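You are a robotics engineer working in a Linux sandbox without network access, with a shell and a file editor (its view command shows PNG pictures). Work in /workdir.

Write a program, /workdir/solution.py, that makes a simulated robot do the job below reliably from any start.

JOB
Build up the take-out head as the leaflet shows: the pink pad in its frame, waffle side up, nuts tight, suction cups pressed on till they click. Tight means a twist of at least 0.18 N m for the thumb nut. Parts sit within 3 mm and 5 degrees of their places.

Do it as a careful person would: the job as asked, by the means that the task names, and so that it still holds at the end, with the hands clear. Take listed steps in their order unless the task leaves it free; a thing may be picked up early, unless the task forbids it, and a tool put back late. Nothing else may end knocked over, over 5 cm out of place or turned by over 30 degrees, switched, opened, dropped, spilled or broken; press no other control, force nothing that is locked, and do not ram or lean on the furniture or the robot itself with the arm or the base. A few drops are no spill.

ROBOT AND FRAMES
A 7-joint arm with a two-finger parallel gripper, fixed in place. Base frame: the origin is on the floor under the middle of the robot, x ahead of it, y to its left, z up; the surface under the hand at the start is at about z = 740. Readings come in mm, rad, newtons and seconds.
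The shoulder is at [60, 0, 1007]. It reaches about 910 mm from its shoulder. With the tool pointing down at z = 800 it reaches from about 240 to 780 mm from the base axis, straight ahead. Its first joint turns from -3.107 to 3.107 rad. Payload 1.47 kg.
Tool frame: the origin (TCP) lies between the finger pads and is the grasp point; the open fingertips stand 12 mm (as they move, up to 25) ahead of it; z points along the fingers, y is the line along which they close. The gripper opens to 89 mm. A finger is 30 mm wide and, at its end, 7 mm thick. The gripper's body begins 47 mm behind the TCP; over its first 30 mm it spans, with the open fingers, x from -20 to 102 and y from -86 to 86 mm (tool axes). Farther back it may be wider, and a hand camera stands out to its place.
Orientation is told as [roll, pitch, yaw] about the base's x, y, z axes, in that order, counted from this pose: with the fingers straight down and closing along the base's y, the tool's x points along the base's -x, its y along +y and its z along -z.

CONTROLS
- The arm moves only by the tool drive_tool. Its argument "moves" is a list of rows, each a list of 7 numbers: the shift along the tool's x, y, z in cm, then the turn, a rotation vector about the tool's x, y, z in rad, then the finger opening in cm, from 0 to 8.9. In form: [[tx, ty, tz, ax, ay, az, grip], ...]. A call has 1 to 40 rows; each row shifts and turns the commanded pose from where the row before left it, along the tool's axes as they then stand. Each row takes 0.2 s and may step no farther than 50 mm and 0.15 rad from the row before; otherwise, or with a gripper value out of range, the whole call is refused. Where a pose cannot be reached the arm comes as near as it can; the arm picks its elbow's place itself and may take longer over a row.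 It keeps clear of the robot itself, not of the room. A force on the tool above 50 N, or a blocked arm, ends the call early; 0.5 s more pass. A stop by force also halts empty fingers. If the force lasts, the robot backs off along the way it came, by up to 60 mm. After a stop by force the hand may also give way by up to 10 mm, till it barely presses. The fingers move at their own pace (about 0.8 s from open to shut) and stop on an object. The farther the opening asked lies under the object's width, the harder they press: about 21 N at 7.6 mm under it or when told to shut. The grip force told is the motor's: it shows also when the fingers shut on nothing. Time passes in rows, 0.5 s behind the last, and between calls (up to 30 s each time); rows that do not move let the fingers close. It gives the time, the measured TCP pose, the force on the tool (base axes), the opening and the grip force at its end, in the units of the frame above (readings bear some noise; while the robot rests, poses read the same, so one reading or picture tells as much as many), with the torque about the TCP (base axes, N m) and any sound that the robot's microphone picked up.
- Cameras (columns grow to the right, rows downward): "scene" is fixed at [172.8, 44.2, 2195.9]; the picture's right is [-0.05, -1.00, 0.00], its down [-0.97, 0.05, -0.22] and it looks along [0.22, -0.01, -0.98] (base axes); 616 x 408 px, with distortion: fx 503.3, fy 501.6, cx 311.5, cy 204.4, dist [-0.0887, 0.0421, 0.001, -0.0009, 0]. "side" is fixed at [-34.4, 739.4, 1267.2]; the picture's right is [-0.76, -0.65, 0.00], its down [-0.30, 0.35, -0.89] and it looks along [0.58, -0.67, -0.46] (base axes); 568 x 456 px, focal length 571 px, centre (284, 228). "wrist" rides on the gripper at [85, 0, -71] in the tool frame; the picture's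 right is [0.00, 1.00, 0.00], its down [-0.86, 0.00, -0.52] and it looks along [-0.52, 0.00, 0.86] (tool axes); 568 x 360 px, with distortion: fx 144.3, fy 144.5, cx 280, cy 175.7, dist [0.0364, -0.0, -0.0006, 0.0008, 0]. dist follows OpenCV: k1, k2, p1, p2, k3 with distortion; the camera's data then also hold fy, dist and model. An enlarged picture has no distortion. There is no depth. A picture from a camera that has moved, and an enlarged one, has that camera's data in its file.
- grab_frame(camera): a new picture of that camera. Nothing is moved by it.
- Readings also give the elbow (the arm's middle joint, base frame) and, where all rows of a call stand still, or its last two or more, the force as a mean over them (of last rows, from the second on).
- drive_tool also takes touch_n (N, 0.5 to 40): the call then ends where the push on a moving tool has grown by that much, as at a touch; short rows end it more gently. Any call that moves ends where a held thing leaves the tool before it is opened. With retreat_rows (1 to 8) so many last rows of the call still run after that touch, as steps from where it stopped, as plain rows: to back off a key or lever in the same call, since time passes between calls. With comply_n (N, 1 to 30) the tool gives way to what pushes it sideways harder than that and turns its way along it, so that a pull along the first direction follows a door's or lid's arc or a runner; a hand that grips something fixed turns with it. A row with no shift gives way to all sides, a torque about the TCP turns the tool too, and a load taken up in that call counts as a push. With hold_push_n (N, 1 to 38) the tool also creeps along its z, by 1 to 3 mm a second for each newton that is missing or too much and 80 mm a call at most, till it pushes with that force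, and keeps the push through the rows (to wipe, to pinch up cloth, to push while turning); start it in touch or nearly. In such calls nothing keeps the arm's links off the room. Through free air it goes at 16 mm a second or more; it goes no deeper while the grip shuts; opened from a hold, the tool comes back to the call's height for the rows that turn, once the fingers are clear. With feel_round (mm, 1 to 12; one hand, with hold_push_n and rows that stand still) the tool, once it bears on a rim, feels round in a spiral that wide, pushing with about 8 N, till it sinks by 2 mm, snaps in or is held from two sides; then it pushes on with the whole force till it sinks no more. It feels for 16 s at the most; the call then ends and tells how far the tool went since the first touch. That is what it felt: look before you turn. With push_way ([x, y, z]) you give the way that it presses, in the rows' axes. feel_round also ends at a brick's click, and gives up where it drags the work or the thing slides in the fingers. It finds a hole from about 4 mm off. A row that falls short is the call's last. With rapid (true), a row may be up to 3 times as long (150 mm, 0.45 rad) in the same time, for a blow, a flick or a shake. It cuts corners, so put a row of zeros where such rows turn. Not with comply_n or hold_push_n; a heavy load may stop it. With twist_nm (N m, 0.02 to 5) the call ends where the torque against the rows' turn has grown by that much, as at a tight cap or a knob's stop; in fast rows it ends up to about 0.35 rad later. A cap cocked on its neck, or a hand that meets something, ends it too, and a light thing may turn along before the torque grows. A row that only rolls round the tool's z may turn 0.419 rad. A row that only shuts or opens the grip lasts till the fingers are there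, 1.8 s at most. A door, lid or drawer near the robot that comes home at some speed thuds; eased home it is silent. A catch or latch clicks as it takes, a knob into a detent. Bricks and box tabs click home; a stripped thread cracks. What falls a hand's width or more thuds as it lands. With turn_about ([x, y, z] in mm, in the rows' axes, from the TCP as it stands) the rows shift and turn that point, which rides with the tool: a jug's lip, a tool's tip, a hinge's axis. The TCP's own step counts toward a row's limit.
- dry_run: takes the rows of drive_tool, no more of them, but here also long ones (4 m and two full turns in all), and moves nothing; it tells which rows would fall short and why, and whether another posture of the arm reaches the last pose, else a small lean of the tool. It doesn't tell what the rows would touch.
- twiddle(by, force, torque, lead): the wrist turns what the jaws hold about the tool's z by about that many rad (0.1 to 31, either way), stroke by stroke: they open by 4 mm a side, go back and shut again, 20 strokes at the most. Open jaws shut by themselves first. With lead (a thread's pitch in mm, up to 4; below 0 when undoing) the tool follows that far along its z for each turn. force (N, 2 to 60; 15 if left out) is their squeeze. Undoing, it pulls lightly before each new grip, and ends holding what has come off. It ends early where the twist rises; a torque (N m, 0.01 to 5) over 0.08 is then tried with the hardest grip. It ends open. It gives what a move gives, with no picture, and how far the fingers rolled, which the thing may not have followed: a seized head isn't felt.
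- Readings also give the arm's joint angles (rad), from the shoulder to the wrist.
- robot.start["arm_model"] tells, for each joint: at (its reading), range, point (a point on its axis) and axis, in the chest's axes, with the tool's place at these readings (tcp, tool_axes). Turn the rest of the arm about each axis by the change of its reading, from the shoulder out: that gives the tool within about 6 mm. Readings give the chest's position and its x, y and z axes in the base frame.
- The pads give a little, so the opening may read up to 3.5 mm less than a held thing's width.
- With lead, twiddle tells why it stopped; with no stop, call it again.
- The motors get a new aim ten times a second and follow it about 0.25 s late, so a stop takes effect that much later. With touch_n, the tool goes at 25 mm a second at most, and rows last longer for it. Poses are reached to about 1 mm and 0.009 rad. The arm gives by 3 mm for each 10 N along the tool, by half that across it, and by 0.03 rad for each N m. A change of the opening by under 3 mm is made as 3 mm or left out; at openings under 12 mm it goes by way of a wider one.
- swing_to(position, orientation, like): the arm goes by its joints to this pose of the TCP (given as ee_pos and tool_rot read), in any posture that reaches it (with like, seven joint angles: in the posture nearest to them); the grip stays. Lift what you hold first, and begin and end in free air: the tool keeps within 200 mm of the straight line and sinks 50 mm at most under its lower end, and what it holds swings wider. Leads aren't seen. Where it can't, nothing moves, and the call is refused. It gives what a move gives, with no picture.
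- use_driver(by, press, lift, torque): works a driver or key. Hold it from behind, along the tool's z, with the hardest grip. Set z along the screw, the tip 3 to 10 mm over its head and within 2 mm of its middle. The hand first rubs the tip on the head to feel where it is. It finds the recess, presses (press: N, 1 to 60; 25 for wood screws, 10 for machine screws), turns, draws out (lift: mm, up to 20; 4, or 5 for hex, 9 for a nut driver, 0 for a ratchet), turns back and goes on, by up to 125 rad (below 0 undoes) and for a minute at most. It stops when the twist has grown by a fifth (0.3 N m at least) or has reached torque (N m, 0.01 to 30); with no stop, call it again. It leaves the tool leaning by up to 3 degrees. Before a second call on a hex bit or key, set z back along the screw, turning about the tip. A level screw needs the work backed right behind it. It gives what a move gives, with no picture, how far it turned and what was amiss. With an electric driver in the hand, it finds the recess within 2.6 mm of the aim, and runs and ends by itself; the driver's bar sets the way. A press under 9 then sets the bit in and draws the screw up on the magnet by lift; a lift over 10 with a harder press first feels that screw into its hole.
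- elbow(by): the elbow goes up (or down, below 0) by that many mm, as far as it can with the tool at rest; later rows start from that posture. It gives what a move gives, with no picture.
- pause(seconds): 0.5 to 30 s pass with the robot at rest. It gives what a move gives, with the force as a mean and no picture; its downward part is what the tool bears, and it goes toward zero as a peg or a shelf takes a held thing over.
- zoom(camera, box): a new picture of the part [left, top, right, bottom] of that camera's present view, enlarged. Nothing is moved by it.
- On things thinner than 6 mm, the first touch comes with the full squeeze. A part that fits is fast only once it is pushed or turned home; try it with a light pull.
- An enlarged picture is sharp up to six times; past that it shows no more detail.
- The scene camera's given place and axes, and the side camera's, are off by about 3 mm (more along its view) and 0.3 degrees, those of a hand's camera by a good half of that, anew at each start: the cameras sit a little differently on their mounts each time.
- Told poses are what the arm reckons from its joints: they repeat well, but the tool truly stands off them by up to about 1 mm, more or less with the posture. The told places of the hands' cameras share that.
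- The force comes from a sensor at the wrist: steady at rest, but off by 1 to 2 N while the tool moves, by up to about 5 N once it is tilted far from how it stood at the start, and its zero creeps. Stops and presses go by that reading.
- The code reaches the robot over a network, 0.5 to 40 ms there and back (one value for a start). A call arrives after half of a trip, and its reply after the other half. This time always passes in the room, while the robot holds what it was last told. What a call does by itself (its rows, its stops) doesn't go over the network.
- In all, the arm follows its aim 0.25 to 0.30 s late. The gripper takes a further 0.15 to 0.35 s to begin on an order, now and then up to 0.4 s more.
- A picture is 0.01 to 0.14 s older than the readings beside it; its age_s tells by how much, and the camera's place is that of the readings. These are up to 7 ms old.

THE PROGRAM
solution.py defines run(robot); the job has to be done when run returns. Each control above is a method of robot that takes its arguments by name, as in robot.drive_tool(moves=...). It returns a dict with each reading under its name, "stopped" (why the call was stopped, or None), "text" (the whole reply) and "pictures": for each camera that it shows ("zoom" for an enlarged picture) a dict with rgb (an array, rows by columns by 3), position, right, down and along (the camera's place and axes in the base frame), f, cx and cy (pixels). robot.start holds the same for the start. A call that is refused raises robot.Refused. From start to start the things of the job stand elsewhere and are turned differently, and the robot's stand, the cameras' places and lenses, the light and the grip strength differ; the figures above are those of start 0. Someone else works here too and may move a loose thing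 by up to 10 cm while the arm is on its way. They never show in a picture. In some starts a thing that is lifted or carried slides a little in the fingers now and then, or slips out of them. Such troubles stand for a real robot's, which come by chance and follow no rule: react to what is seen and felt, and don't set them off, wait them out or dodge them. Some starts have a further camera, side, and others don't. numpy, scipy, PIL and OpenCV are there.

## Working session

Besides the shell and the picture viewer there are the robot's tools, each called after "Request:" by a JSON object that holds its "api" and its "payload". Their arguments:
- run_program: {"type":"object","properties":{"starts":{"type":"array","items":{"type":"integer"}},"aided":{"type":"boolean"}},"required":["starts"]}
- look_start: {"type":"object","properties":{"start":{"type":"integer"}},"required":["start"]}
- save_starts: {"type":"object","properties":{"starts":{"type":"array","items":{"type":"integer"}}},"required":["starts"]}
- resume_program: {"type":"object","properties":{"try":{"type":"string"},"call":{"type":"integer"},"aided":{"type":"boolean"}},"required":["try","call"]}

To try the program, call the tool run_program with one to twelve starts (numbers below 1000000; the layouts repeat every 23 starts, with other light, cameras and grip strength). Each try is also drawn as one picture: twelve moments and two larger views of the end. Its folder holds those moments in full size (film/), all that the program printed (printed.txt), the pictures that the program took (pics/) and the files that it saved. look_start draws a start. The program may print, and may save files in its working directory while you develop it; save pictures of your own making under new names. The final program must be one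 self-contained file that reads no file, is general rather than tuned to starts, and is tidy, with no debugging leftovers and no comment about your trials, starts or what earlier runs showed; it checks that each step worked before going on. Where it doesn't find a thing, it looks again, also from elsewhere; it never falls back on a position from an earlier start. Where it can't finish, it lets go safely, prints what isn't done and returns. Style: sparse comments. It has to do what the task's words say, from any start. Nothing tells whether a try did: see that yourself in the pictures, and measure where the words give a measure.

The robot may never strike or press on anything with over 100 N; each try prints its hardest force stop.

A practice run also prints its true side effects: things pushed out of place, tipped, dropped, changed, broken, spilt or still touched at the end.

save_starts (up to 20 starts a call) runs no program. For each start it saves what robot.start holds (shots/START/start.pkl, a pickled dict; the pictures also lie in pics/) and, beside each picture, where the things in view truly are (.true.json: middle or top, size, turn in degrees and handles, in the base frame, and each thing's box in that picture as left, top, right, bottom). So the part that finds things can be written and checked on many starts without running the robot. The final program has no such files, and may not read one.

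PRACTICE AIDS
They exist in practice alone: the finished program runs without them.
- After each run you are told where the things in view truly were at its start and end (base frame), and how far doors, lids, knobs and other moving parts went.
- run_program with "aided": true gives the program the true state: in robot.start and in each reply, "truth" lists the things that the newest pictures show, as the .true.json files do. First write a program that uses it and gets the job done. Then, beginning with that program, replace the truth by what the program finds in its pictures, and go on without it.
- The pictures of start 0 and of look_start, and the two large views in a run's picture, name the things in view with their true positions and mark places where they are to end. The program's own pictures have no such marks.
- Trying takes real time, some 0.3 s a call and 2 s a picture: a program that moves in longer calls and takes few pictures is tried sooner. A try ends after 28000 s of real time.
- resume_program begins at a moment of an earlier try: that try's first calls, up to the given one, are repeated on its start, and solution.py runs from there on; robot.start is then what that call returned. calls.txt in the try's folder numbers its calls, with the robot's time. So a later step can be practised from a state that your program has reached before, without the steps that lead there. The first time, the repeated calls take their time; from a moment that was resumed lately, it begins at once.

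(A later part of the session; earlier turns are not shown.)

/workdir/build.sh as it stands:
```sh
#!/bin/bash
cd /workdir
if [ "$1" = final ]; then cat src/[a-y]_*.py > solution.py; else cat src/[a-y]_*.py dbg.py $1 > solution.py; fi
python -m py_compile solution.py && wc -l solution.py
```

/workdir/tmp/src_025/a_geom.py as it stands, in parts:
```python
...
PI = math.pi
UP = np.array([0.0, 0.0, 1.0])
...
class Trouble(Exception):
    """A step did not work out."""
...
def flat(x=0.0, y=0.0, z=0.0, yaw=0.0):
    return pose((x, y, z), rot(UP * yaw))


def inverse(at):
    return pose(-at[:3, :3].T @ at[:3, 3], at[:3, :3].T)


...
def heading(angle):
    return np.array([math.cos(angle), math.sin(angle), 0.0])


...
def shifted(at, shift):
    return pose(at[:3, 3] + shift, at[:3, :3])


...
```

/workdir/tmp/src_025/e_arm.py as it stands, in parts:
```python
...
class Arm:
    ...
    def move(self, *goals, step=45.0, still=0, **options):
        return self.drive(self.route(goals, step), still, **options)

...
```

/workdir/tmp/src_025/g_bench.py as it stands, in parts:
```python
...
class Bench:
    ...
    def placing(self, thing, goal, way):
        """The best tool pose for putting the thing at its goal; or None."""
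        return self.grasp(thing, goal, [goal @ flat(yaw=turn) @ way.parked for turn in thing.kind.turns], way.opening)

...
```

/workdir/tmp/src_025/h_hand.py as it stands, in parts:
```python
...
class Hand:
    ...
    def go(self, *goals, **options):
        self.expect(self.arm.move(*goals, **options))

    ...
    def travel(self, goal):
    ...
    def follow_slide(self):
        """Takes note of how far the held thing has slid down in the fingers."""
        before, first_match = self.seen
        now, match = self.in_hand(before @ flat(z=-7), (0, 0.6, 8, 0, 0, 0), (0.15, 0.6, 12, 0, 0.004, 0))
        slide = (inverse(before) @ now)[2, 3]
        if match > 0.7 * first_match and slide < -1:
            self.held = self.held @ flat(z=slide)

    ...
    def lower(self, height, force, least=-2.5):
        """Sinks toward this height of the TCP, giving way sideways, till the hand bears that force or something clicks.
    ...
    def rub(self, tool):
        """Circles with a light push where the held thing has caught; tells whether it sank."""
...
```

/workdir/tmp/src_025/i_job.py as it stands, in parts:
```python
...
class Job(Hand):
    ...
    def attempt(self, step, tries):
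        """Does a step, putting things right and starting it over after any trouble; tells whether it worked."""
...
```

```bash
cd /workdir && python ed.py <<'EOT'
@@ hand
        kind, tool, clicks = self.thing.kind, self.bench.placing(self.thing, goal, self.way), self.arm.clicks
...
        raise Trouble(f"the {kind.name} doesn't go into its place")
==
        arm, kind, planned = self.arm, self.thing.kind, self.bench.placing(self.thing, goal, self.way)
        if planned is None:
            raise Trouble(f"the hand can't get at the place of the {kind.name}")
        above, clicks = shifted(planned, UP * max(entry + 20, 40)), arm.clicks
        self.travel(above)
        for radius, count in ((0, 1), (0, 1), (1.3, 4), (2.6, 6)):
            self.follow_slide()
            tool = planned @ self.planned @ inverse(self.held)
            arm.move(shifted(tool, UP * (entry + 4)), step=8, touch_n=5)
            for angle in np.arange(count) * 2 * PI / count:
                self.go(shifted(tool, radius * heading(angle) + UP * (arm.at - tool)[2, 3]), still=2)
                left = self.lower(tool[2, 3], force)
                while left > depth and arm.clicks == clicks and self.rub(tool):
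                    left = self.lower(tool[2, 3], force)
                if left <= depth or arm.clicks > clicks:
                    return
                self.go(shifted(arm.at, 4 * UP))
            self.go(shifted(arm.aim, UP * (above - arm.aim)[2, 3]), step=6, still=2)
        raise Trouble(f"the {kind.name} doesn't go into its place")
@@ hand
            self.held = self.held @ flat(z=slide)
==
            self.held, self.seen = self.held @ flat(z=slide), (now, first_match)
@@ job
        if not job.attempt(step, 12):
==
        if not job.attempt(step, 15):
EOT
sed -n '/def follow_slide/,/# taking/p;/def insert/,/def rub/p' src/h_hand.py; cat src/a_geom.py
```

```text
edited 3
    def follow_slide(self):
        """Takes note of how far the held thing has slid down in the fingers."""
        before, first_match = self.seen
        now, match = self.in_hand(before @ flat(z=-7), (0, 0.6, 8, 0, 0, 0), (0.15, 0.6, 12, 0, 0.004, 0))
        slide = (inverse(before) @ now)[2, 3]
        if match > 0.7 * first_match and slide < -1:
            self.held, self.seen = self.held @ flat(z=slide), (now, first_match)

    # taking
    def insert(self, goal, entry, depth, force):
        """Brings the held thing to its goal, which it enters from entry mm over it, till at most depth are left."""
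        arm, kind, planned = self.arm, self.thing.kind, self.bench.placing(self.thing, goal, self.way)
        if planned is None:
            raise Trouble(f"the hand can't get at the place of the {kind.name}")
        above, clicks = shifted(planned, UP * max(entry + 20, 40)), arm.clicks
        self.travel(above)
        for radius, count in ((0, 1), (0, 1), (1.3, 4), (2.6, 6)):
            self.follow_slide()
            tool = planned @ self.planned @ inverse(self.held)
            arm.move(shifted(tool, UP * (entry + 4)), step=8, touch_n=5)
            for angle in np.arange(count) * 2 * PI / count:
                self.go(shifted(tool, radius * heading(angle) + UP * (arm.at - tool)[2, 3]), still=2)
                left = self.lower(tool[2, 3], force)
                while left > depth and arm.clicks == clicks and self.rub(tool):
                    left = self.lower(tool[2, 3], force)
                if left <= depth or arm.clicks > clicks:
                    return
                self.go(shifted(arm.at, 4 * UP))
            self.go(shifted(arm.aim, UP * (above - arm.aim)[2, 3]), step=6, still=2)
        raise Trouble(f"the {kind.name} doesn't go into its place")

    def rub(self, tool):
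"""Builds up the take-out head: plate, pad, frame, two nuts, two arms, two nuts, four cups.

Lengths are in mm and angles in rad. Poses are 4 x 4 matrices in the robot's base frame.
"""
import collections
import functools
import itertools
import math

import cv2
import numpy as np
from scipy import ndimage
from scipy.spatial.transform import Rotation

PI = math.pi
UP = np.array([0.0, 0.0, 1.0])
DOWN = np.diag([-1.0, 1.0, -1.0])


class Trouble(Exception):
    """A step did not work out."""


# ---------------------------------------------------------------- geometry

def rot(vector):
    return cv2.Rodrigues(np.asarray(vector, float))[0]


def rotvec(matrix):
    return Rotation.from_matrix(matrix).as_rotvec()


def norm(vector):
    return float(np.linalg.norm(vector))


def pose(place=(0, 0, 0), turn=np.eye(3)):
    result = np.eye(4)
    result[:3, :3], result[:3, 3] = turn, place
    return result


def flat(x=0.0, y=0.0, z=0.0, yaw=0.0):
    return pose((x, y, z), rot(UP * yaw))


def inverse(at):
    return pose(-at[:3, :3].T @ at[:3, 3], at[:3, :3].T)


def apply(at, points):
    return np.asarray(points, float) @ at[:3, :3].T + at[:3, 3]


def yaw_of(at):
    return math.atan2(at[1, 0], at[0, 0])


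def levelled(at):
    return flat(*at[:3, 3], yaw_of(at))


def heading(angle):
    return np.array([math.cos(angle), math.sin(angle), 0.0])


def lean_of(at):
    return math.acos(np.clip(at[2, 2], -1, 1))


def turn_between(first, second):
    """The least turn that takes one unit vector to the other."""
    axis = np.cross(first, second)
    return rot((axis / norm(axis) if norm(axis) > 1e-9 else np.eye(3)[1]) * math.atan2(norm(axis), first @ second))


def shifted(at, shift):
    return pose(at[:3, 3] + shift, at[:3, :3])


def nudged(at, change, axes=np.eye(3)):
    """The pose after a shift and a turn about its own origin, both along the given axes."""
    return pose(at[:3, 3] + axes @ change[:3], rot(axes @ change[3:]) @ at[:3, :3])


def alike(first, second, shift, turn):
    return norm((first - second)[:3, 3]) < shift and norm(rotvec(first[:3, :3].T @ second[:3, :3])) < turn


class Shape:
    """A thing as points on its edges, to match with pictures, and as convex solids."""

    def __init__(self, step=2.0):
        self.step = step
        self.points, self.tangents = np.zeros((0, 3)), np.zeros((0, 3))
        self.solids, self.posts = [], []

    def add(self, points, tangents):
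        self.points = np.vstack([self.points, points])
        self.tangents = np.vstack([self.tangents, np.broadcast_to(tangents, points.shape)])
        return self

    def line(self, start, end):
        start, way = np.array(start, float), np.subtract(end, start)
        count = max(1, round(norm(way) / self.step))
        return self.add(start + np.outer((np.arange(count) + 0.5) / count, way), way / norm(way))

    def outline(self, length, width, z, x=0.0, y=0.0):
        corners = [(x + i * length / 2, y + j * width / 2, z) for i, j in ((1, 1), (-1, 1), (-1, -1), (1, -1))]
        for k in range(4):
            self.line(corners[k - 1], corners[k])
        return self

    def circle(self, radius, z, x=0.0, y=0.0):
        angles = np.linspace(0, 2 * PI, max(20, round(2 * PI * radius / self.step)), endpoint=False)
        c, s = np.cos(angles), np.sin(angles)
        return self.add(np.c_[x + radius * c, y + radius * s, 0 * c + z], np.c_[-s, c, 0 * c])

    def block(self, length, width, low, high, x=0.0, y=0.0):
        limits = [x + length / 2, y + width / 2, high, length / 2 - x, width / 2 - y, -low]
        self.solids.append((np.vstack([np.eye(3), -np.eye(3)]), np.array(limits)))
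        return self

    def box(self, length, width, low, high, x=0.0, y=0.0):
        for i, j in itertools.product((-0.5, 0.5), repeat=2):
            self.line((x + i * length, y + j * width, low), (x + i * length, y + j * width, high))
        self.outline(length, width, low, x, y).outline(length, width, high, x, y)
        return self.block(length, width, low, high, x, y)

    def drum(self, radius, low, high, x=0.0, y=0.0):
        angles = np.arange(16) * PI / 8
        sides = np.c_[np.cos(angles), np.sin(angles), 0 * angles]
        limits = np.r_[sides @ (x, y, 0) + radius * math.cos(PI / 16), high, -low]
        self.solids.append((np.vstack([sides, UP, -UP]), limits))
        return self

    def post(self, radius, low, high, x=0.0, y=0.0):
        self.posts.append((radius, low, high, x, y))
        return self.drum(radius, low, high, x, y)

    def scaled(self, factors):
        shape = Shape().add(self.points * factors, self.tangents * factors)
        shape.solids = [(sides / factors, limits) for sides, limits in self.solids]
        return shape

    def edges(self, eye):
        """The edge points and their directions, with the posts' outlines as seen from eye."""
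        seen = Shape(self.step).add(self.points, self.tangents)
        for radius, low, high, x, y in self.posts:
            away = math.hypot(eye[0] - x, eye[1] - y)
            if away > 2 * radius:
                for side in (-1, 1):
                    angle = math.atan2(eye[1] - y, eye[0] - x) + side * math.acos(radius / away)
                    foot = (x + radius * math.cos(angle), y + radius * math.sin(angle))
                    seen.line((*foot, low), (*foot, high))
        return seen.points, seen.tangents

    def placed(self, at):
        """The solids with the thing at this pose."""
        turned = [(sides @ at[:3, :3].T, limits) for sides, limits in self.solids]
        return [(sides, limits + sides @ at[:3, 3]) for sides, limits in turned]


def hidden(points, eye, solids):
    """Which of the points have one of the solids between them and the eye."""
    result = np.zeros(len(points), bool)
    for sides, limits in solids:
        room, rate = limits - 0.15 - points @ sides.T, (eye - points) @ sides.T
        share = room / np.where(np.abs(rate) < 1e-9, 1e-9, rate)
        enter = np.where(rate < 0, share, 0).max(axis=1)
        result |= enter < np.minimum(np.where(rate >= 0, share, 1).min(axis=1), 1)
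    return result


def distances(points, solids):
    """How far each point lies from the solids; below zero inside."""
    result = np.full(points.shape[:-1], 1e3)
    for sides, limits in solids:
        result = np.minimum(result, (points @ sides.T - limits).max(axis=-1))
    return result


def clearance(points, solids):
    return distances(points, solids).min()
```

```bash
cd /workdir && cat src/c_fit.py src/f_eyes.py
```

```text
# ---------------------------------------------------------------- fitting shapes to pictures

def camera_pose(picture):
    axes = np.array([picture["right"], picture["down"], picture["along"]]).T
    return pose(picture["position"], Rotation.from_matrix(axes).as_matrix())


def edge_maps(image):
    """How clearly an edge runs through each pixel, for 8 directions of its normal; soft shadows drop out."""
    sharp = cv2.GaussianBlur(image, (0, 0), 0.9) - cv2.GaussianBlur(image, (0, 0), 4)
    across, down = (cv2.Sobel(sharp, cv2.CV_32F, *order, scale=1 / 8) for order in ((1, 0), (0, 1)))
    xx, xy, yy = (cv2.GaussianBlur(a.mean(axis=2), (0, 0), 0.8) for a in (across * across, across * down, down * down))
    floor = (0.7 + 0.018 * cv2.GaussianBlur(image.mean(axis=2), (0, 0), 3)) ** 2
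    maps = []
    for angle in np.arange(8) * PI / 4:
        lead = np.maximum((xx - yy) * math.cos(angle) + 2 * xy * math.sin(angle), 0)
        maps.append(lead ** 2 / ((xx + yy + 1e-6) * (xx + yy + floor)))
    return np.array(maps, np.float32)


def direction_bins(normals):
    return np.rint(np.arctan2(normals[:, 1], normals[:, 0]) * 8 / PI).astype(int) % 8


class View:
    """An enlarged picture, the pose of its camera, and the solids that cover part of it."""

    def __init__(self, picture, at, covers=()):
        self.rgb, self.at, self.covers = picture["rgb"], at, covers
        self.image = cv2.GaussianBlur(self.rgb.astype(np.float32), (0, 0), 0.7)
        self.focal, self.centre = picture["f"], np.array([picture["cx"], picture["cy"]]) - 0.5
        self.size = np.array(self.rgb.shape[1::-1])
        self.maps = {}

    def pixels(self, points):
        """Pixels of points that are given in the camera's axes."""
        return self.focal * points[..., :2] / np.maximum(points[..., 2:], 1.0) + self.centre

    def project(self, points):
        return self.pixels(apply(inverse(self.at), points))

    def inside(self, pixels, margin=3):
        return ((pixels >= margin) & (pixels <= self.size - 1 - margin)).all(axis=-1)

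    def sample(self, pixels):
        pixels = pixels.astype(np.float32)
        return cv2.remap(self.image, pixels[..., 0], pixels[..., 1], cv2.INTER_LINEAR,
                         borderMode=cv2.BORDER_REPLICATE)

    def edges(self, blur):
        if not self.maps:
            self.maps[0] = edge_maps(self.rgb.astype(np.float32))
        if blur not in self.maps:
            self.maps[blur] = np.array([cv2.GaussianBlur(layer, (0, 0), blur) for layer in self.maps[0]])
        return self.maps[blur]


class Trace:
    """How sharply a picture changes across each visible edge point of a shape."""

    def __init__(self, view, shape, relative, covers, reach):
        eye = inverse(relative)[:3, 3]
        points, tangents = shape.edges(eye)
        pixels = view.pixels(apply(relative, points))
        along = view.pixels(apply(relative, points + 0.1 * tangents)) - pixels
        keep = ~hidden(points, eye, shape.solids)
        self.possible = int(keep.sum())
        keep &= view.inside(pixels) & ~hidden(apply(view.at @ relative, points), view.at[:3, 3], [*covers, *view.covers])
        self.view, self.points, self.pixels, self.reach = view, points[keep], pixels[keep], reach
        along = along[keep] / np.maximum(np.linalg.norm(along[keep], axis=1, keepdims=True), 1e-9)
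        self.normals = along[:, ::-1] * (1, -1)
        self.strength = np.zeros((len(self.points), 2 * reach + 1))
        if len(self.points):
            grid = self.pixels[:, None] + np.arange(-reach - 7, reach + 8)[:, None] * self.normals[:, None]
            level = sum(view.sample(grid + k * along[:, None]) for k in (-2, -1, 0, 1, 2)) / 5
            slope = np.gradient(level, axis=1)
            slope -= ndimage.median_filter(slope, (1, 11, 1))
            light = ndimage.uniform_filter1d(level.mean(axis=2), 9, axis=1)
            self.slope = np.sqrt((slope ** 2).mean(axis=2))[:, 7:-7]
            self.strength = self.slope / (0.45 + 0.008 * light[:, 7:-7])

    def offsets(self, relative):
        """How far each edge point moves across its edge with the shape at another pose."""
        return ((self.view.pixels(apply(relative, self.points)) - self.pixels) * self.normals).sum(axis=1)

    def peaks(self):
        """For each point the offset of the nearest clear edge in the picture, and its weight."""
        if not len(self.points):
            return np.zeros(0), np.zeros(0)
        left, middle, right = self.slope[:, :-2], self.slope[:, 1:-1], self.slope[:, 2:]
        steps = np.arange(1 - self.reach, self.reach)
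        worth = np.where((middle >= left) & (middle > right), self.strength[:, 1:-1], 0)
        best = (np.sqrt(worth) * np.exp(-0.5 * (steps / (0.6 * self.reach)) ** 2)).argmax(axis=1)
        rows = np.arange(len(best))
        left, middle, right, worth = (a[rows, best] for a in (left, middle, right, worth))
        fine = 0.5 * (left - right) / np.minimum(left - 2 * middle + right, -1e-6)
        return steps[best] + np.clip(fine, -0.5, 0.5), worth ** 2 / (worth ** 2 + 1.5)


def jacobian(trace, relative_of, values, scales):
    here = trace.offsets(relative_of(values))
    steps = np.diag(1e-3 * scales)
    return np.array([trace.offsets(relative_of(values + step)) - here for step in steps]).T * 1e3


def scan(view, shape, guess, spans, covers, axes, count):
    """Tries a grid of changes to the pose; gives the best few and the grid's steps."""
    to_camera, spans = inverse(view.at), np.array(spans, float)
    trace = Trace(view, shape, to_camera @ guess, covers, 2)
    if len(trace.points) < 8:
        return [], 0 * spans
    rows = np.arange(0, len(trace.points), 1 + len(trace.points) // 200)
    points, bins = trace.points[rows], direction_bins(trace.normals[rows])
    moved = [view.project(apply(nudged(guess, step, axes), points)) for step in np.diag(spans) * 1e-3]
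    sway = np.percentile(np.linalg.norm(moved - trace.pixels[rows], axis=2), 85, axis=1) * 1e3
    cell = 1.5
    while np.prod(2 * np.rint(sway / cell) + 1) > 40000:
        cell *= 1.2
    counts = np.rint(sway / cell).astype(int)
    ranges = [np.arange(-n, n + 1) * span / max(n, 1) for n, span in zip(counts, spans)]
    shifts, turns = (np.array(list(itertools.product(*part))) for part in (ranges[:3], ranges[3:]))
    moves = (shifts @ axes.T @ to_camera[:3, :3].T).astype(np.float32)
    maps, scores = view.edges(round(0.45 * cell, 1)), []
    for turn in turns:
        seen = apply(to_camera @ nudged(guess, np.r_[0, 0, 0, turn], axes), points).astype(np.float32)
        pixels = np.clip(view.pixels(seen + moves[:, None]) + 0.5, 0, view.size - 1).astype(np.int32)
        scores.append(maps[bins, pixels[..., 1], pixels[..., 0]].mean(axis=1))
    scores = np.array(scores).T.reshape(2 * counts + 1)
    tops = np.argwhere(scores == ndimage.maximum_filter(scores, 3, mode="nearest"))
    tops = tops[np.argsort(-scores[tuple(tops.T)])[:count]]
    return [np.array([r[i] for r, i in zip(ranges, top)]) for top in tops], spans / np.maximum(counts, 1) * (cell > 2.5)


def refine(sights, shape, values, priors, sigmas):
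    """Fits the values to the edges in sights of (view, relative_of, covers).

    Gives the values, the share of edge points that match and the share of them that is in view.
    """
    values, sigmas = np.array(values, float), np.array(sigmas, float)
    for reach, slack in ((6, 3.0), (4, 2.0), (3, 1.2), (3, 0.8), (3, 0.8)):
        normal, pull = np.eye(len(values)), (priors - values) / sigmas
        matched = seen = possible = 0
        for view, relative_of, covers in sights:
            trace = Trace(view, shape, relative_of(values), covers, reach)
            offsets, weights = trace.peaks()
            moves = jacobian(trace, relative_of, values, sigmas)
            matched += ((weights > 0.5) & (np.abs(offsets) < 1.3)).sum()
            seen, possible = seen + len(offsets), possible + trace.possible
            weights = 0.3 * weights / (1 + (offsets / slack) ** 2) ** 2
            normal += moves.T @ (moves * weights[:, None])
            pull += moves.T @ (weights * offsets)
        values = values + sigmas * np.linalg.solve(normal, pull)
    return values, matched / max(seen, 1), seen / max(possible, 1)


def fit(view, shape, guess, spans, sigmas, covers=(), axes=np.eye(3), tries=3):
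    """The pose near guess at which the shape matches the view, the match and the share in view.

    The spans that are searched and the sigmas that are expected are for shifts along the axes
    and turns about them.
    """
    to_camera, zero, results = inverse(view.at), np.zeros(6), []

    def relative_of(change):
        return to_camera @ nudged(guess, change, axes)

    starts, steps = scan(view, shape, guess, spans, covers, axes, tries)
    for start in starts or [zero]:
        if steps.any():
            start = start + sum(scan(view, shape, nudged(guess, start, axes), 1.3 * steps, covers, axes, 1)[0])
        change, match, share = refine([(view, relative_of, covers)], shape, start, zero, np.maximum(sigmas, 1e-5))
        results.append((nudged(guess, change, axes), match, share))
    return max(results, key=lambda result: result[1])


# ---------------------------------------------------------------- the cameras

class Eyes:
    def __init__(self, robot, arm):
        self.robot, self.arm = robot, arm
        self.lenses = robot.start["pictures"]
        self.mount = inverse(arm.at) @ camera_pose(self.lenses["wrist"])
        self.scene = camera_pose(self.lenses["scene"])

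    def camera(self, name):
        return self.arm.at @ self.mount if name == "wrist" else self.scene

    def whole_pixels(self, camera, points):
        """Where the points lie in a camera's whole picture."""
        lens = self.lenses[camera]
        seen = apply(inverse(self.camera(camera)), points)
        seen[:, 2] = np.maximum(seen[:, 2], 0.4 * np.linalg.norm(seen[:, :2], axis=1))
        inner = np.array([[lens["f"], 0, lens["cx"]], [0, lens.get("fy", lens["f"]), lens["cy"]], [0, 0, 1]])
        return cv2.projectPoints(seen, np.zeros(3), np.zeros(3), inner, np.array(lens.get("dist", np.zeros(5)), float))[0][:, 0]

    def zoom(self, camera, low, high):
        size = np.array(self.lenses[camera]["rgb"].shape[1::-1], float)
        half = size / 2 * np.clip(((high - low) / size).max(), 1 / 6, 0.98)
        middle = np.clip((low + high) / 2, half, size - half)
        reply = self.robot.zoom(camera=camera, box=[*(middle - half).tolist(), *(middle + half).tolist()])
        covers = hand_shape(self.arm.gap).placed(self.arm.at) if camera == "wrist" else ()
        return View(reply["pictures"]["zoom"], self.camera(camera), covers)

    def look(self, points, margin=10.0, camera="wrist"):
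        """An enlarged picture that shows the points and the margin round them."""
        around = np.vstack([np.reshape(points, (-1, 3)) + (i, j, 0) for i in (-margin, margin) for j in (-margin, margin)])
        pixels = np.clip(self.whole_pixels(camera, around), 0, self.lenses[camera]["rgb"].shape[1::-1])
        return self.zoom(camera, pixels.min(axis=0), pixels.max(axis=0))

    def calibrate(self, views, head):
        """Fits the hand camera's place on the hand, and the head's pose, to views of the head."""
        tools = [view.at @ inverse(self.mount) for view in views]
        fits = [fit(view, HEAD, head, (16, 16, 0, 0, 0, 0.03), (10, 10, 0.1, 0, 0, 0.03)) for view in views]
        good = [(tool, at) for tool, (at, match, _) in zip(tools, fits) if match > 0.55]
        if len(good) < 4:
            raise Trouble("the head doesn't match its pictures")
        rates = np.vstack([np.c_[np.eye(2), -tool[:2, :2]] for tool, _ in good])
        x, y, *offset = np.linalg.lstsq(rates, np.concatenate([at[:2, 3] for _, at in good]), rcond=None)[0]
        head, mount = flat(x, y, TABLE, np.median([yaw_of(at) for _, at in good])), shifted(self.mount, (*offset, 0))

        def head_at(values):
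            return nudged(head, np.r_[values[:3], 0, 0, values[3]])

        def sight(view, tool):
            return view, lambda values: inverse(tool @ nudged(mount, values[4:])) @ head_at(values), ()

        sights, values = list(map(sight, views, tools)), np.zeros(10)
        for _ in range(2):
            values = refine(sights, HEAD, values, np.zeros(10), (2, 2, 0.3, 0.01, *[1.5] * 3, *[0.004] * 3))[0]
        self.mount = nudged(mount, values[4:])
        return head_at(values)
```

```bash
cd /workdir && cat src/d_find.py
```

```text
# ---------------------------------------------------------------- finding things

def tint(colours):
    """Hue in degrees and saturation of colours that are given as shares of the table's."""
    hsv = cv2.cvtColor(np.atleast_2d(colours).astype(np.float32).reshape(-1, 1, 3), cv2.COLOR_RGB2HSV)
    return hsv[:, 0, 0].reshape(np.shape(colours)[:-1]), hsv[:, 0, 1].reshape(np.shape(colours)[:-1])


def coloured(colours, kind, least=0.22):
    hue, saturation = tint(colours)
    return ((hue - kind.hues[0]) % 360 < kind.hues[1] - kind.hues[0]) & (saturation > least)


class Plan:
    """Several views put together as one picture of a level plane, seen from above."""
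    CELL = 2.0

    def __init__(self, views, low, high, height, covers=()):
        self.views, self.low, self.high = views, np.array(low, float), high
        xs, ys = np.meshgrid(*(np.arange(a, b, self.CELL) for a, b in zip(low, high)))
        grid = np.dstack([xs, ys, 0 * xs + TABLE + height])
        self.colours, self.depth = np.ones(grid.shape, np.float32), np.zeros(xs.shape)
        self.source = np.full(xs.shape, -1)
        for index, view in enumerate(views):
            pixels = view.project(grid)
            depth = np.minimum(pixels, view.size - 1 - pixels).min(axis=2)
            coarse = grid[2::4, 2::4]
            covered = hidden(coarse.reshape(-1, 3), view.at[:3, 3], [*covers, *view.covers]).reshape(coarse.shape[:2])
            depth[cv2.resize(covered.astype(np.float32), xs.shape[::-1]) > 0.1] = 0
            if (depth > 0).sum() > 400:
                image, better = view.sample(np.clip(pixels, -9, 9999)), depth > self.depth
                self.colours[better] = image[better] / np.maximum(np.median(image[depth > 0], axis=0), 1)
                self.depth[better], self.source[better] = depth[better], index
        self.maps = None

    def cell(self, place):
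        cell = np.rint((np.asarray(place)[..., :2] - self.low) / self.CELL).astype(int)
        return tuple(np.clip(cell, 0, np.array(self.depth.shape[::-1]) - 1).T[::-1])

    def shows(self, points):
        inside = (points[:, :2] > self.low) & (points[:, :2] < self.high)
        return inside.all() and self.depth[self.cell(points)].min() > 10

    def view_of(self, place):
        return self.views[self.source[self.cell(place)]]

    def blobs(self, kind):
        """Poses of the patches that have the colour and about the size of this kind."""
        mask = coloured(cv2.GaussianBlur(self.colours, (0, 0), 0.8), kind).astype(np.uint8)
        mask = cv2.morphologyEx(mask, cv2.MORPH_OPEN, np.ones((3, 3)))
        found = []
        for contour in cv2.findContours(mask, cv2.RETR_EXTERNAL, cv2.CHAIN_APPROX_NONE)[0]:
            share = cv2.contourArea(contour) * self.CELL ** 2 / (kind.length * kind.width)
            middle, (a, b), angle = cv2.minAreaRect(contour)
            yaw = math.radians(angle + 90 * (a < b))
            if 0.15 < share < 3.5:
                spare = (max(a, b) * self.CELL - kind.length) / 2
                for along in (-spare, spare) if kind.round and share > 1.4 and spare > 10 else (0,):
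                    found.append(flat(*(self.low + np.array(middle) * self.CELL), TABLE, yaw) @ flat(along))
        return found

    def outlines(self, shape, height, count, turns):
        """The poses at which the shape's edges at this height match best, lengthwise and crosswise."""
        if self.maps is None:
            self.maps = np.array([cv2.GaussianBlur(layer, (0, 0), 0.9) for layer in edge_maps(140 * self.colours)])
        level = np.abs(shape.points[:, 2] - height) < 1
        points, normals = shape.points[level][::2], np.cross(shape.tangents[level][::2], UP)
        groups = (np.abs(normals[:, 0]) > 0.7).astype(int)
        border = int(np.linalg.norm(points[:, :2], axis=1).max() / self.CELL) + 2
        maps, (rows, columns) = np.pad(self.maps, ((0, 0), (border,) * 2, (border,) * 2)), self.depth.shape
        best, best_yaw = np.zeros((2, rows, columns), np.float32)
        for yaw in np.linspace(0, PI, 2 * border if turns else 1, endpoint=False):
            turn, totals = rot(UP * yaw).T, np.zeros((2, rows, columns), np.float32)
            cells = np.rint((points @ turn)[:, :2] / self.CELL).astype(int) + border
            for (column, row), direction, group in zip(cells, direction_bins(normals @ turn), groups):
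                totals[group] += maps[direction, row:row + rows, column:column + columns]
            score = np.sqrt(totals[0] * totals[1] / np.bincount(groups).prod())
            best_yaw[score > best], best = yaw, np.maximum(best, score)
        tops = np.argwhere((best == ndimage.maximum_filter(best, 15)) & (best > 0.12) & (self.depth > 0))
        tops = tops[np.argsort(-best[tuple(tops.T)])[:count]]
        return [flat(*(self.low + top[::-1] * self.CELL), TABLE, best_yaw[tuple(top)]) for top in tops]

    def things(self, kind, covers):
        """What may be things of this kind, with how well each matches, the best first."""
        guesses = self.blobs(kind) if kind.hues else []
        if kind in (FRAME, ARM, NUT):
            outlines = self.outlines(kind.shape, min(kind.height, 19 if kind.round else 14), 14, not kind.round)
            guesses += [at for at in outlines if self.has_colour(kind, at)
                        and all(norm(at[:2, 3] - other[:2, 3]) > 15 for other in guesses)]
        found = []
        for guess in guesses:
            view, turn = self.view_of(guess[:3, 3]), 0 if kind.round else 0.15
            at, match, share = fit(view, kind.shape, guess, (10, 10, 0, 0, 0, turn), (8, 8, 0.3, 0, 0, turn), covers)
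            found.append((match * min(1, 2 * share), Thing(kind, at)))
        return sorted(found, key=lambda pair: -pair[0])

    def has_colour(self, kind, at, lightest=0.9):
        spots = np.array([(x * kind.length, y * kind.width, 0) for x in (-0.3, 0.3) for y in (-0.2, 0, 0.2)])
        colour = np.median(self.colours[self.cell(apply(at, spots))], axis=0)
        if kind.hues:
            return coloured(colour, kind, 0.1) or colour.min() > 1.1
        return colour.mean() < lightest and tint(colour)[1] < 0.33


def looks_like(views, thing):
    """Whether the views show the thing in its own colour rather than in that of another kind."""
    spots = apply(thing.at, thing.kind.middle + (thing.kind.corners - thing.kind.middle) * 0.4)[None]
    colours = np.vstack([view.sample(view.project(spots))[0] / np.median(view.image, axis=(0, 1)).clip(1) for view in views])
    counts = {kind: coloured(colours, kind).sum() for kind in KINDS if kind.hues}
    return thing.kind not in counts or counts[thing.kind] >= max(counts.values()) / 2


def attitudes(kind):
    """Turns that cover the ways in which a part may come to lie."""
    if kind.round:
        return [rot(UP * yaw) @ rot((0, lean, 0)) for lean in np.linspace(0, PI, 13)
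                for yaw in np.linspace(0, 2 * PI, max(1, round(24 * math.sin(lean))), endpoint=False)]
    rolls = np.arange(-6, 6 if kind is FRAME else 18) * PI / 12
    pitches = np.arange(-6, 7) * PI / 12 if kind is PAD else np.array([*np.arange(-3, 4) * 0.2, -PI / 2, PI / 2])
    yaws = np.linspace(0, PI, 12 if kind is PAD else 30, endpoint=False)
    angles = [(roll, pitch, yaw) for roll, pitch, yaw in itertools.product(rolls, pitches, yaws) if abs(pitch) < 1.5 or roll == 0]
    return Rotation.from_euler("xyz", angles).as_matrix()


def template(view, shape, at, most):
    """Some of the shape's edge points that face the camera, and their directions in the view."""
    eye = apply(inverse(at), view.at[:3, 3])
    points, tangents = shape.edges(eye)
    rows = np.linspace(0, len(points) - 1, min(len(points), most)).astype(int)
    rows = rows[~hidden(points[rows], eye, shape.solids)]
    along = view.project(apply(at, points[rows] + 0.1 * tangents[rows])) - view.project(apply(at, points[rows]))
    return points[rows], direction_bins(along[:, ::-1] * (1, -1))


def evidence(view, points, directions, cell):
    """How much the view speaks for or against an edge within a cell's width of each point."""
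    blur = round(max(1.0, 0.6 * cell * view.focal / norm(points.reshape(-1, 3).mean(axis=0) - view.at[:3, 3])))
    pixels = view.project(points)
    columns, rows = np.moveaxis(np.clip(pixels + 0.5, 0, view.size - 1).astype(int), -1, 0)
    return (np.minimum(1.2 * blur * view.edges(blur)[directions, rows, columns], 1) - 0.35) * view.inside(pixels)


def rough_poses(views, kind, place, solids):
    """The best poses on a coarse grid over this place, two for each range of leans."""
    cell, centre = kind.radius / 17, np.array([*place[:2], TABLE + 48])
    spans = np.array([20, 20, math.ceil(45 / cell)])
    grid = centre + cell * np.stack(np.mgrid[tuple(slice(-span - 17, span + 18) for span in spans)], axis=-1)
    free = np.minimum(distances(grid, solids), grid[..., 2] - TABLE + 2)
    volumes = [60 * (evidence(view, grid, slice(8), cell) * (free > 1) - (free < -1 - cell)) for view in views]
    volumes = [volume.astype(np.int16, order="C").reshape(8, -1) for volume in volumes]
    # in the flattened grid a shift is one offset, so all shifts of a point are one slice
    shifts = np.mgrid[tuple(slice(2 * span + 1) for span in spans)].reshape(3, -1)
    offsets, ranges = np.ravel_multi_index(shifts, free.shape), [[] for _ in range(7)]
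    for turn in attitudes(kind):
        total, at = np.zeros(offsets[-1] + 1, np.int16), pose(centre - turn @ kind.middle, turn)
        for view, volume in zip(views, volumes):
            points, directions = template(view, kind.shape, shifted(at, -25 * UP), 110)
            cells = np.rint((points - kind.middle) @ turn.T / cell).astype(int) + 17
            for first, direction in zip(np.ravel_multi_index(cells.T, free.shape), directions):
                total += volume[direction, first:first + len(total)]
        top = total[offsets].argmax()
        ranges[round(lean_of(at) * 6 / PI)].append((total[offsets[top]], shifted(at, cell * (shifts[:, top] - spans))))
    return [at for found in ranges for _, at in sorted(found, key=lambda pair: -pair[0])[:2]]


def climb(views, kind, at):
    """Betters a rough pose by trying smaller and smaller changes to it."""
    random, centred = np.random.default_rng(0), at @ pose(kind.middle)
    sizes = np.outer(np.linspace(0, 1.5, 250), np.repeat([0.6, 1.2 / kind.radius], 3))
    for cell in kind.radius / 17 * 0.8 ** np.arange(7):
        changes, scores = random.normal(0, cell * sizes), 0
        turns = Rotation.from_rotvec(changes[:, 3:]).as_matrix() @ centred[:3, :3]
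        for view in views:
            points, directions = template(view, kind.shape, centred @ pose(-kind.middle), 300)
            moved = (points - kind.middle) @ turns.transpose(0, 2, 1) + centred[:3, 3] + changes[:, None, :3]
            scores = scores + evidence(view, moved, directions, cell).sum(axis=1)
        centred = nudged(centred, changes[scores.argmax()])
    return centred @ pose(-kind.middle)


def locate(views, kind, place, solids):
    """The thing of this kind that lies, any way up, near this place; and how much of it the views show.

    The worth is about 1 or more for a thing that is there.
    """
    results = []
    for rough in rough_poses(views, kind, place, solids):
        guess = climb(views, kind, rough)
        sights = [(view, lambda change, view=view: inverse(view.at) @ nudged(guess, change), solids) for view in views]
        change, match, _ = refine(sights, kind.shape, np.zeros(6), np.zeros(6), (3, 3, 3, 0.1, 0.1, 0.1))
        thing = Thing(kind, nudged(guess, change))
        seen = np.mean([len(Trace(view, kind.shape, inverse(view.at) @ thing.at, solids, 2).points) for view in views])
        results.append((thing, (match - 0.4) * seen / (2 * kind.radius) + 0.2 * min(0, thing.foot() + 3)))
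    return max(results, key=lambda result: result[1])
```

```bash
cd /workdir && cat src/g_bench.py
```

```text
# ---------------------------------------------------------------- what stands where, and how to get at it

SPARE = 9.0        # the fingers open this much wider than a part
HOVER = 48.0       # the hand stands this far back to look
TILTS = (0, 0.17, -0.17, 0.35, -0.35, 0.52, 0.7, 0.85)


# A way to take a part: tool poses that serve alike, the fingers' opening, and the tool's pose
# when it puts the part down on the origin.
Way = collections.namedtuple("Way", "tools opening parked")


def hold_of(kind, tilt=0.0, offset=0.0):
    """The tool's pose in the axes of a part that it holds."""
    turn, dip = tool_turn(0, tilt), abs(math.sin(tilt))
    tip = (offset, 0, kind.grip[0]) + turn[:, 2] * (kind.grip[1] + 6 * dip)
    back = max(0, 2 + 15.5 * dip - tip[2]) / math.cos(tilt)
    return pose(tip - turn[:, 2] * (fingertip(kind.width) + back), turn)


def plain_ways(thing):
    """The ways to take a part that stands upright, the plainest first."""
    kind = thing.kind
    offsets = (0, 6, 10) if kind.round or kind is PAD else (0, 15, 30, 42)
    holds = {(tilt, side * offset) for tilt in TILTS[:-1] for offset in offsets for side in (-1, 1)}
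    for tilt, offset in sorted(holds, key=lambda hold: (abs(hold[0] - 0.01) + 0.3 * (hold[1] / offsets[-1]) ** 2, hold)):
        hold = hold_of(kind, tilt, offset)
        yield Way([thing.at @ flat(yaw=turn) @ hold for turn in kind.turns], kind.width + SPARE, hold)


def turning_holds(thing):
    """Holds on a fallen part that serve both where it lies and on another of its faces, each with a cost."""
    kind, needed = thing.kind, thing.face()[1]
    faces = [(up, quarters, kind.resting(up)) for up, quarters in kind.faces if quarters <= max(0, needed - kind.round)]
    for (point, axis, width), side, angle in itertools.product(kind.pinches, (-1, 1), np.arange(60) * PI / 30):
        across = side * np.eye(3)[axis]
        along = rot(across * angle)[:, axis - 1]
        turn = np.c_[np.cross(across, along), across, along]
        for (up, quarters, rest), offset in itertools.product(faces, range(-12, 13, 3)):
            steep = -np.array([thing.at[2, :3], up]) @ along
            if up[axis] or steep.min() < 0.45:
                continue
            hold = pose(point + turn @ (offset, 0, -fingertip(width)), turn)
            room = np.array([apply(at @ hold, hand_points(width))[:, 2].min() for at in (thing.at, rest)]) - (TABLE, 0) - 1.8
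            lift = np.clip(2.5 * steep[1] - room[1], 0, 5 * kind.round)
            deepest = min(11, *(room + (0, lift + 1e-6)) / steep)
            for depth in {deepest, min(deepest, 4)} if deepest >= 2.5 else ():
                cost = 10 * quarters - 2 * steep.sum() - 0.1 * depth + (offset / 15) ** 2 + abs(point[0]) / 50 + 0.2 * lift
                yield cost, shifted(hold, depth * along), width, shifted(rest, lift * UP)


def turning_ways(thing):
    """The ways to take a fallen part, those that bring it nearest to upright first."""
    kind, points = thing.kind, apply(thing.at, thing.kind.shape.points)
    turns = kind.turns[::2] if kind.round and abs(thing.at[2, 2]) > 0.95 else (0,)
    for _, hold, width, rest in sorted(turning_holds(thing), key=lambda found: found[0]):
        hand = hand_shape(width + SPARE).block(122, 172, -200, -46, 41)
        if all(clearance(points, hand.placed(backed(thing.at @ hold, back))) > 0.8 for back in (0, 8, 16, 32)):
            yield Way([thing.at @ flat(yaw=turn) @ hold for turn in turns], width + SPARE, rest @ hold)


def any_ways(thing):
    """The ways to take a part however it lies; a fallen round one is taken like a ball if it can't be turned."""
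    kind = thing.kind
    yield from turning_ways(thing) if thing.fallen() else plain_ways(thing)
    if thing.fallen() and kind.round:
        ball = flat(*thing.middle()[:2], TABLE + thing.foot())
        for hold in (hold_of(CUP, tilt) for tilt in TILTS[:-1]):
            yield Way([ball @ flat(yaw=turn) @ hold for turn in kind.turns], kind.width + SPARE, hold)


def poke(place, yaw, tilt):
    """The tool's pose with the lowest corner, or the middle, of the shut fingertips at this place."""
    turn = tool_turn(yaw, tilt)
    return pose(place - turn @ (-15 * np.sign(tilt), 0, fingertip(0)), turn)


def backed(tool, distance=HOVER):
    """The pose from which the hand comes in to this one."""
    return shifted(tool, (UP - tool[:3, 2]) * distance / 2)


def moved(thing, at):
    """How far any part of the thing lies from where this pose puts it."""
    ends = np.array([(-1, 0, 0), (1, 0, 0)]) * (thing.kind.length - thing.kind.width) / 2 + thing.kind.middle
    return min(np.abs(apply(thing.at, ends) - apply(at, ends[::order])).max() for order in (1, -1))


class Bench:
    def __init__(self, arm):
        self.arm, self.head, self.leaflet = arm, None, None
        self.loose, self.built = [], []
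        self.shunned = []       # tool poses at which a grasp has failed

    def standing(self):
        """The solids of the leaflet, the head and what is built on it."""
        solids = [solid for thing in self.built for solid in thing.solids()]
        for shape, at in ((HEAD, self.head), (LEAFLET, self.leaflet)):
            solids += [] if at is None else shape.placed(at)
        return solids

    def solids(self, but=None):
        return self.standing() + [solid for thing in self.loose if thing is not but for solid in thing.solids()]

    def build(self, thing):
        self.loose.remove(thing)
        self.built.append(thing)

    def missing(self, kind):
        return kind.count - sum(thing.kind is kind for thing in self.loose + self.built)

    def update(self, plan):
        """Forgets the loose things that a plan shows to be gone, and takes over and gives the new ones in it."""
        standing, built = self.standing(), [thing.kind for thing in self.built]
        found = [thing for kind in KINDS if built.count(kind) < kind.count
                 for match, thing in plan.things(kind, standing) if match > 0.5]
        self.loose = [thing for thing in self.loose
                      if thing.fallen() or thing.foot() > 1 or not plan.shows(apply(thing.at, thing.kind.corners))
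                      or any(other.kind is thing.kind and moved(thing, other.at) < 12 for other in found)]
        count = len(self.loose)
        for thing in found:
            core = apply(thing.at, np.linspace(-0.3, 0.3, 7)[:, None] * (thing.kind.length, 0, 0) + 6 * UP)
            if self.missing(thing.kind) and clearance(core, self.solids()) > 2:
                self.loose.append(thing)
        return self.loose[count:]

    def knows(self, thing):
        """Whether another thing of that size is already known to be in its place."""
        return any(abs(other.kind.length - thing.kind.length) < 3 and norm(other.middle() - thing.middle()) < 9
                   for other in self.loose + self.built)

    def room(self, tool, gap, solids):
        """How far the hand stays from everything on its way in to this pose; below 0 where it can't go."""
        points = hand_points(round(gap))
        if apply(tool, points)[:, 2].min() < TABLE + 1 or not self.arm.reaches(tool, backed(tool), shifted(tool, 40 * UP)):
            return -1
        ways = [backed(tool, back) for back in (0, 7, 15, 30, HOVER)] + [shifted(backed(tool), 40 * UP)]
        return clearance(np.vstack([apply(way, points) for way in ways]), solids)

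    def best(self, tools, gap, but=None, watch=None):
        """The tool pose with most room, a free view of the watched points and least turning; or None."""
        solids, now, best, lowest = self.solids(but), self.arm.split(self.arm.aim)[1], None, np.inf

        def turning(tool):
            yaw = self.arm.split(tool)[1]
            return 0.6 * abs(yaw - now) + 3 * max(0, abs(yaw - PI) - 1.9)

        for tool in sorted(tools, key=turning):
            room = self.room(tool, gap, solids) if turning(tool) < lowest else -1
            if room > 1.2:
                cost = turning(tool) + max(0, 9 - room)
                if watch is not None:
                    cost += 12 * hidden(watch, apply(backed(tool), (85, 0, -71)), solids).mean()
                if cost < lowest:
                    best, lowest = tool, cost
        return best

    def grasp(self, thing, at, tools, gap):
        """The best of these tool poses on the thing when it stands at this pose; or None."""
        return self.best(tools, gap, thing, apply(at, thing.kind.corners * (0.7, 0.7, 0.8) + 3 * UP))

    def placing(self, thing, goal, way):
        """The best tool pose for putting the thing at its goal; or None."""
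        return self.grasp(thing, goal, [goal @ flat(yaw=turn) @ way.parked for turn in thing.kind.turns], way.opening)

    def choose(self, thing, ways, goal=None):
        """The first of the ways that can take the thing and suits the goal, with only its best tool pose left; or None."""
        for way in ways(thing):
            tools = [tool for tool in way.tools if not any(alike(tool, failed, 8, 0.3) for failed in self.shunned)]
            tool = self.grasp(thing, thing.at, tools, way.opening)
            if tool is not None and (goal is None or self.placing(thing, goal, way) is not None):
                return way._replace(tools=[tool])
        return None

    def slides(self, thing, tool, gap, lengths):
        """The level shifts along which the hand can draw the thing, each with the room that it then has."""
        solids, points = self.solids(thing), apply(thing.at, thing.kind.shape.points[::3])
        both = np.vstack([points, apply(tool, hand_points(round(gap)))])
        start, gain = clearance(both, solids), 0 if thing.fallen() else 0.03
        for angle in np.arange(16) * PI / 8:
            for length in range(6, max(lengths) + 1, 6):
                shift = heading(angle) * length
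                if clearance(both + shift, solids) < min(start - 0.3 + gain * length, 6):
                    break
                if length in lengths and self.arm.reaches(shifted(tool, shift), shifted(tool, shift + 40 * UP)):
                    yield shift, self.headroom(thing, shift)

    def headroom(self, thing, shift=(0, 0, 0)):
        """How far the thing stays from the others when it is lifted."""
        points = apply(thing.at, thing.kind.shape.points[::2]) + shift
        return clearance(np.vstack([points + UP * up for up in (0, 8, 16, 24)]), self.solids(thing))

    def handles(self, thing):
        """The ways to drag a part: by a fitting of an arm, in a slab's recess, or else by pressing on its top."""
        hooked = None if thing.fallen() else thing.kind
        rays = [apply(thing.at, point) + np.outer(np.arange(130), UP) for point, _, _ in thing.kind.pinches[-2:]]
        tops = [ray[distances(ray, thing.solids()) < 0.5][-1] for ray in rays]
        for tilt in (tilt for tilt in TILTS if tilt >= 0):
            tools = []
            for yaw in self.arm.bearing(thing.middle()) + PI + np.arange(-8, 9) * 0.3:
                if hooked is ARM:
                    turn, height = tool_turn(yaw, tilt), 17 + 11 * math.tan(min(tilt, 0.7))
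                    tools += [pose(apply(thing.at, (x, 0, height)) - turn[:, 2] * fingertip(14), turn)
                              for x in (-FITTING, FITTING)]
                elif hooked in (PLATE, FRAME):
                    floor, lead = POCKET if hooked is PLATE else 2, heading(yaw) * max(0, 15 - 19 * tilt) * (tilt > 0)
                    tools += [poke(apply(thing.at, (x, 0, floor)) + lead, yaw, tilt) for x in ((0, -12, 12) if tilt > 0.6 else (0,))]
                else:
                    tools += [poke(top, yaw, tilt) for top in tops]
            yield Way(tools, 24 if hooked is ARM else 0, None)

    def parking(self, thing, way, near):
        """The tool pose that puts the held thing down in easy reach, away from everything else; or None."""
        solids, places = self.solids(), [np.array([x, y, TABLE]) for x in range(340, 581, 30) for y in range(-240, 421, 30)]
        held, space = inverse(way.tools[0]) @ thing.at, thing.kind.length / 2 + (120 if thing.fallen() else 70)

        def cost(place):
            crowding = max(0, space - clearance(place + np.outer((5, 25), UP), solids))
            return 8 * crowding + 8 * max(0, self.arm.distance(place) - 600) + norm(place[:2] - near[:2])

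        def can_go_on(tool):
            after = Thing(thing.kind, tool @ held).settle(30)
            return not after.fallen() or self.choose(after, turning_ways)

        for rank, place in enumerate(sorted(places, key=cost)[:60]):
            tools = [flat(*place, yaw) @ way.parked for yaw in np.arange(12) * PI / 6]
            if thing.fallen():
                # leaning sideways leaves the part well placed for its next quarter turn
                tools = [tool for tool in tools if abs(tool[:3, 1] @ heading(self.arm.bearing(place))) > 0.8]
            tool = self.best(tools, way.opening)
            if tool is not None and (rank > 15 or can_go_on(tool)):
                return tool
        return None
```

```bash
cd /workdir && ./build.sh final && python t21.py | grep -v "unused local"; grep -c dlog solution.py; mkdir -p tmp/src_026 && cp src/*.py tmp/src_026/
```

```text
1791 solution.py
unused globals ['run']
unused methods/attrs set()
unknown attrs {'CELL', '_replace', 'tools', 'parked'}
0
```

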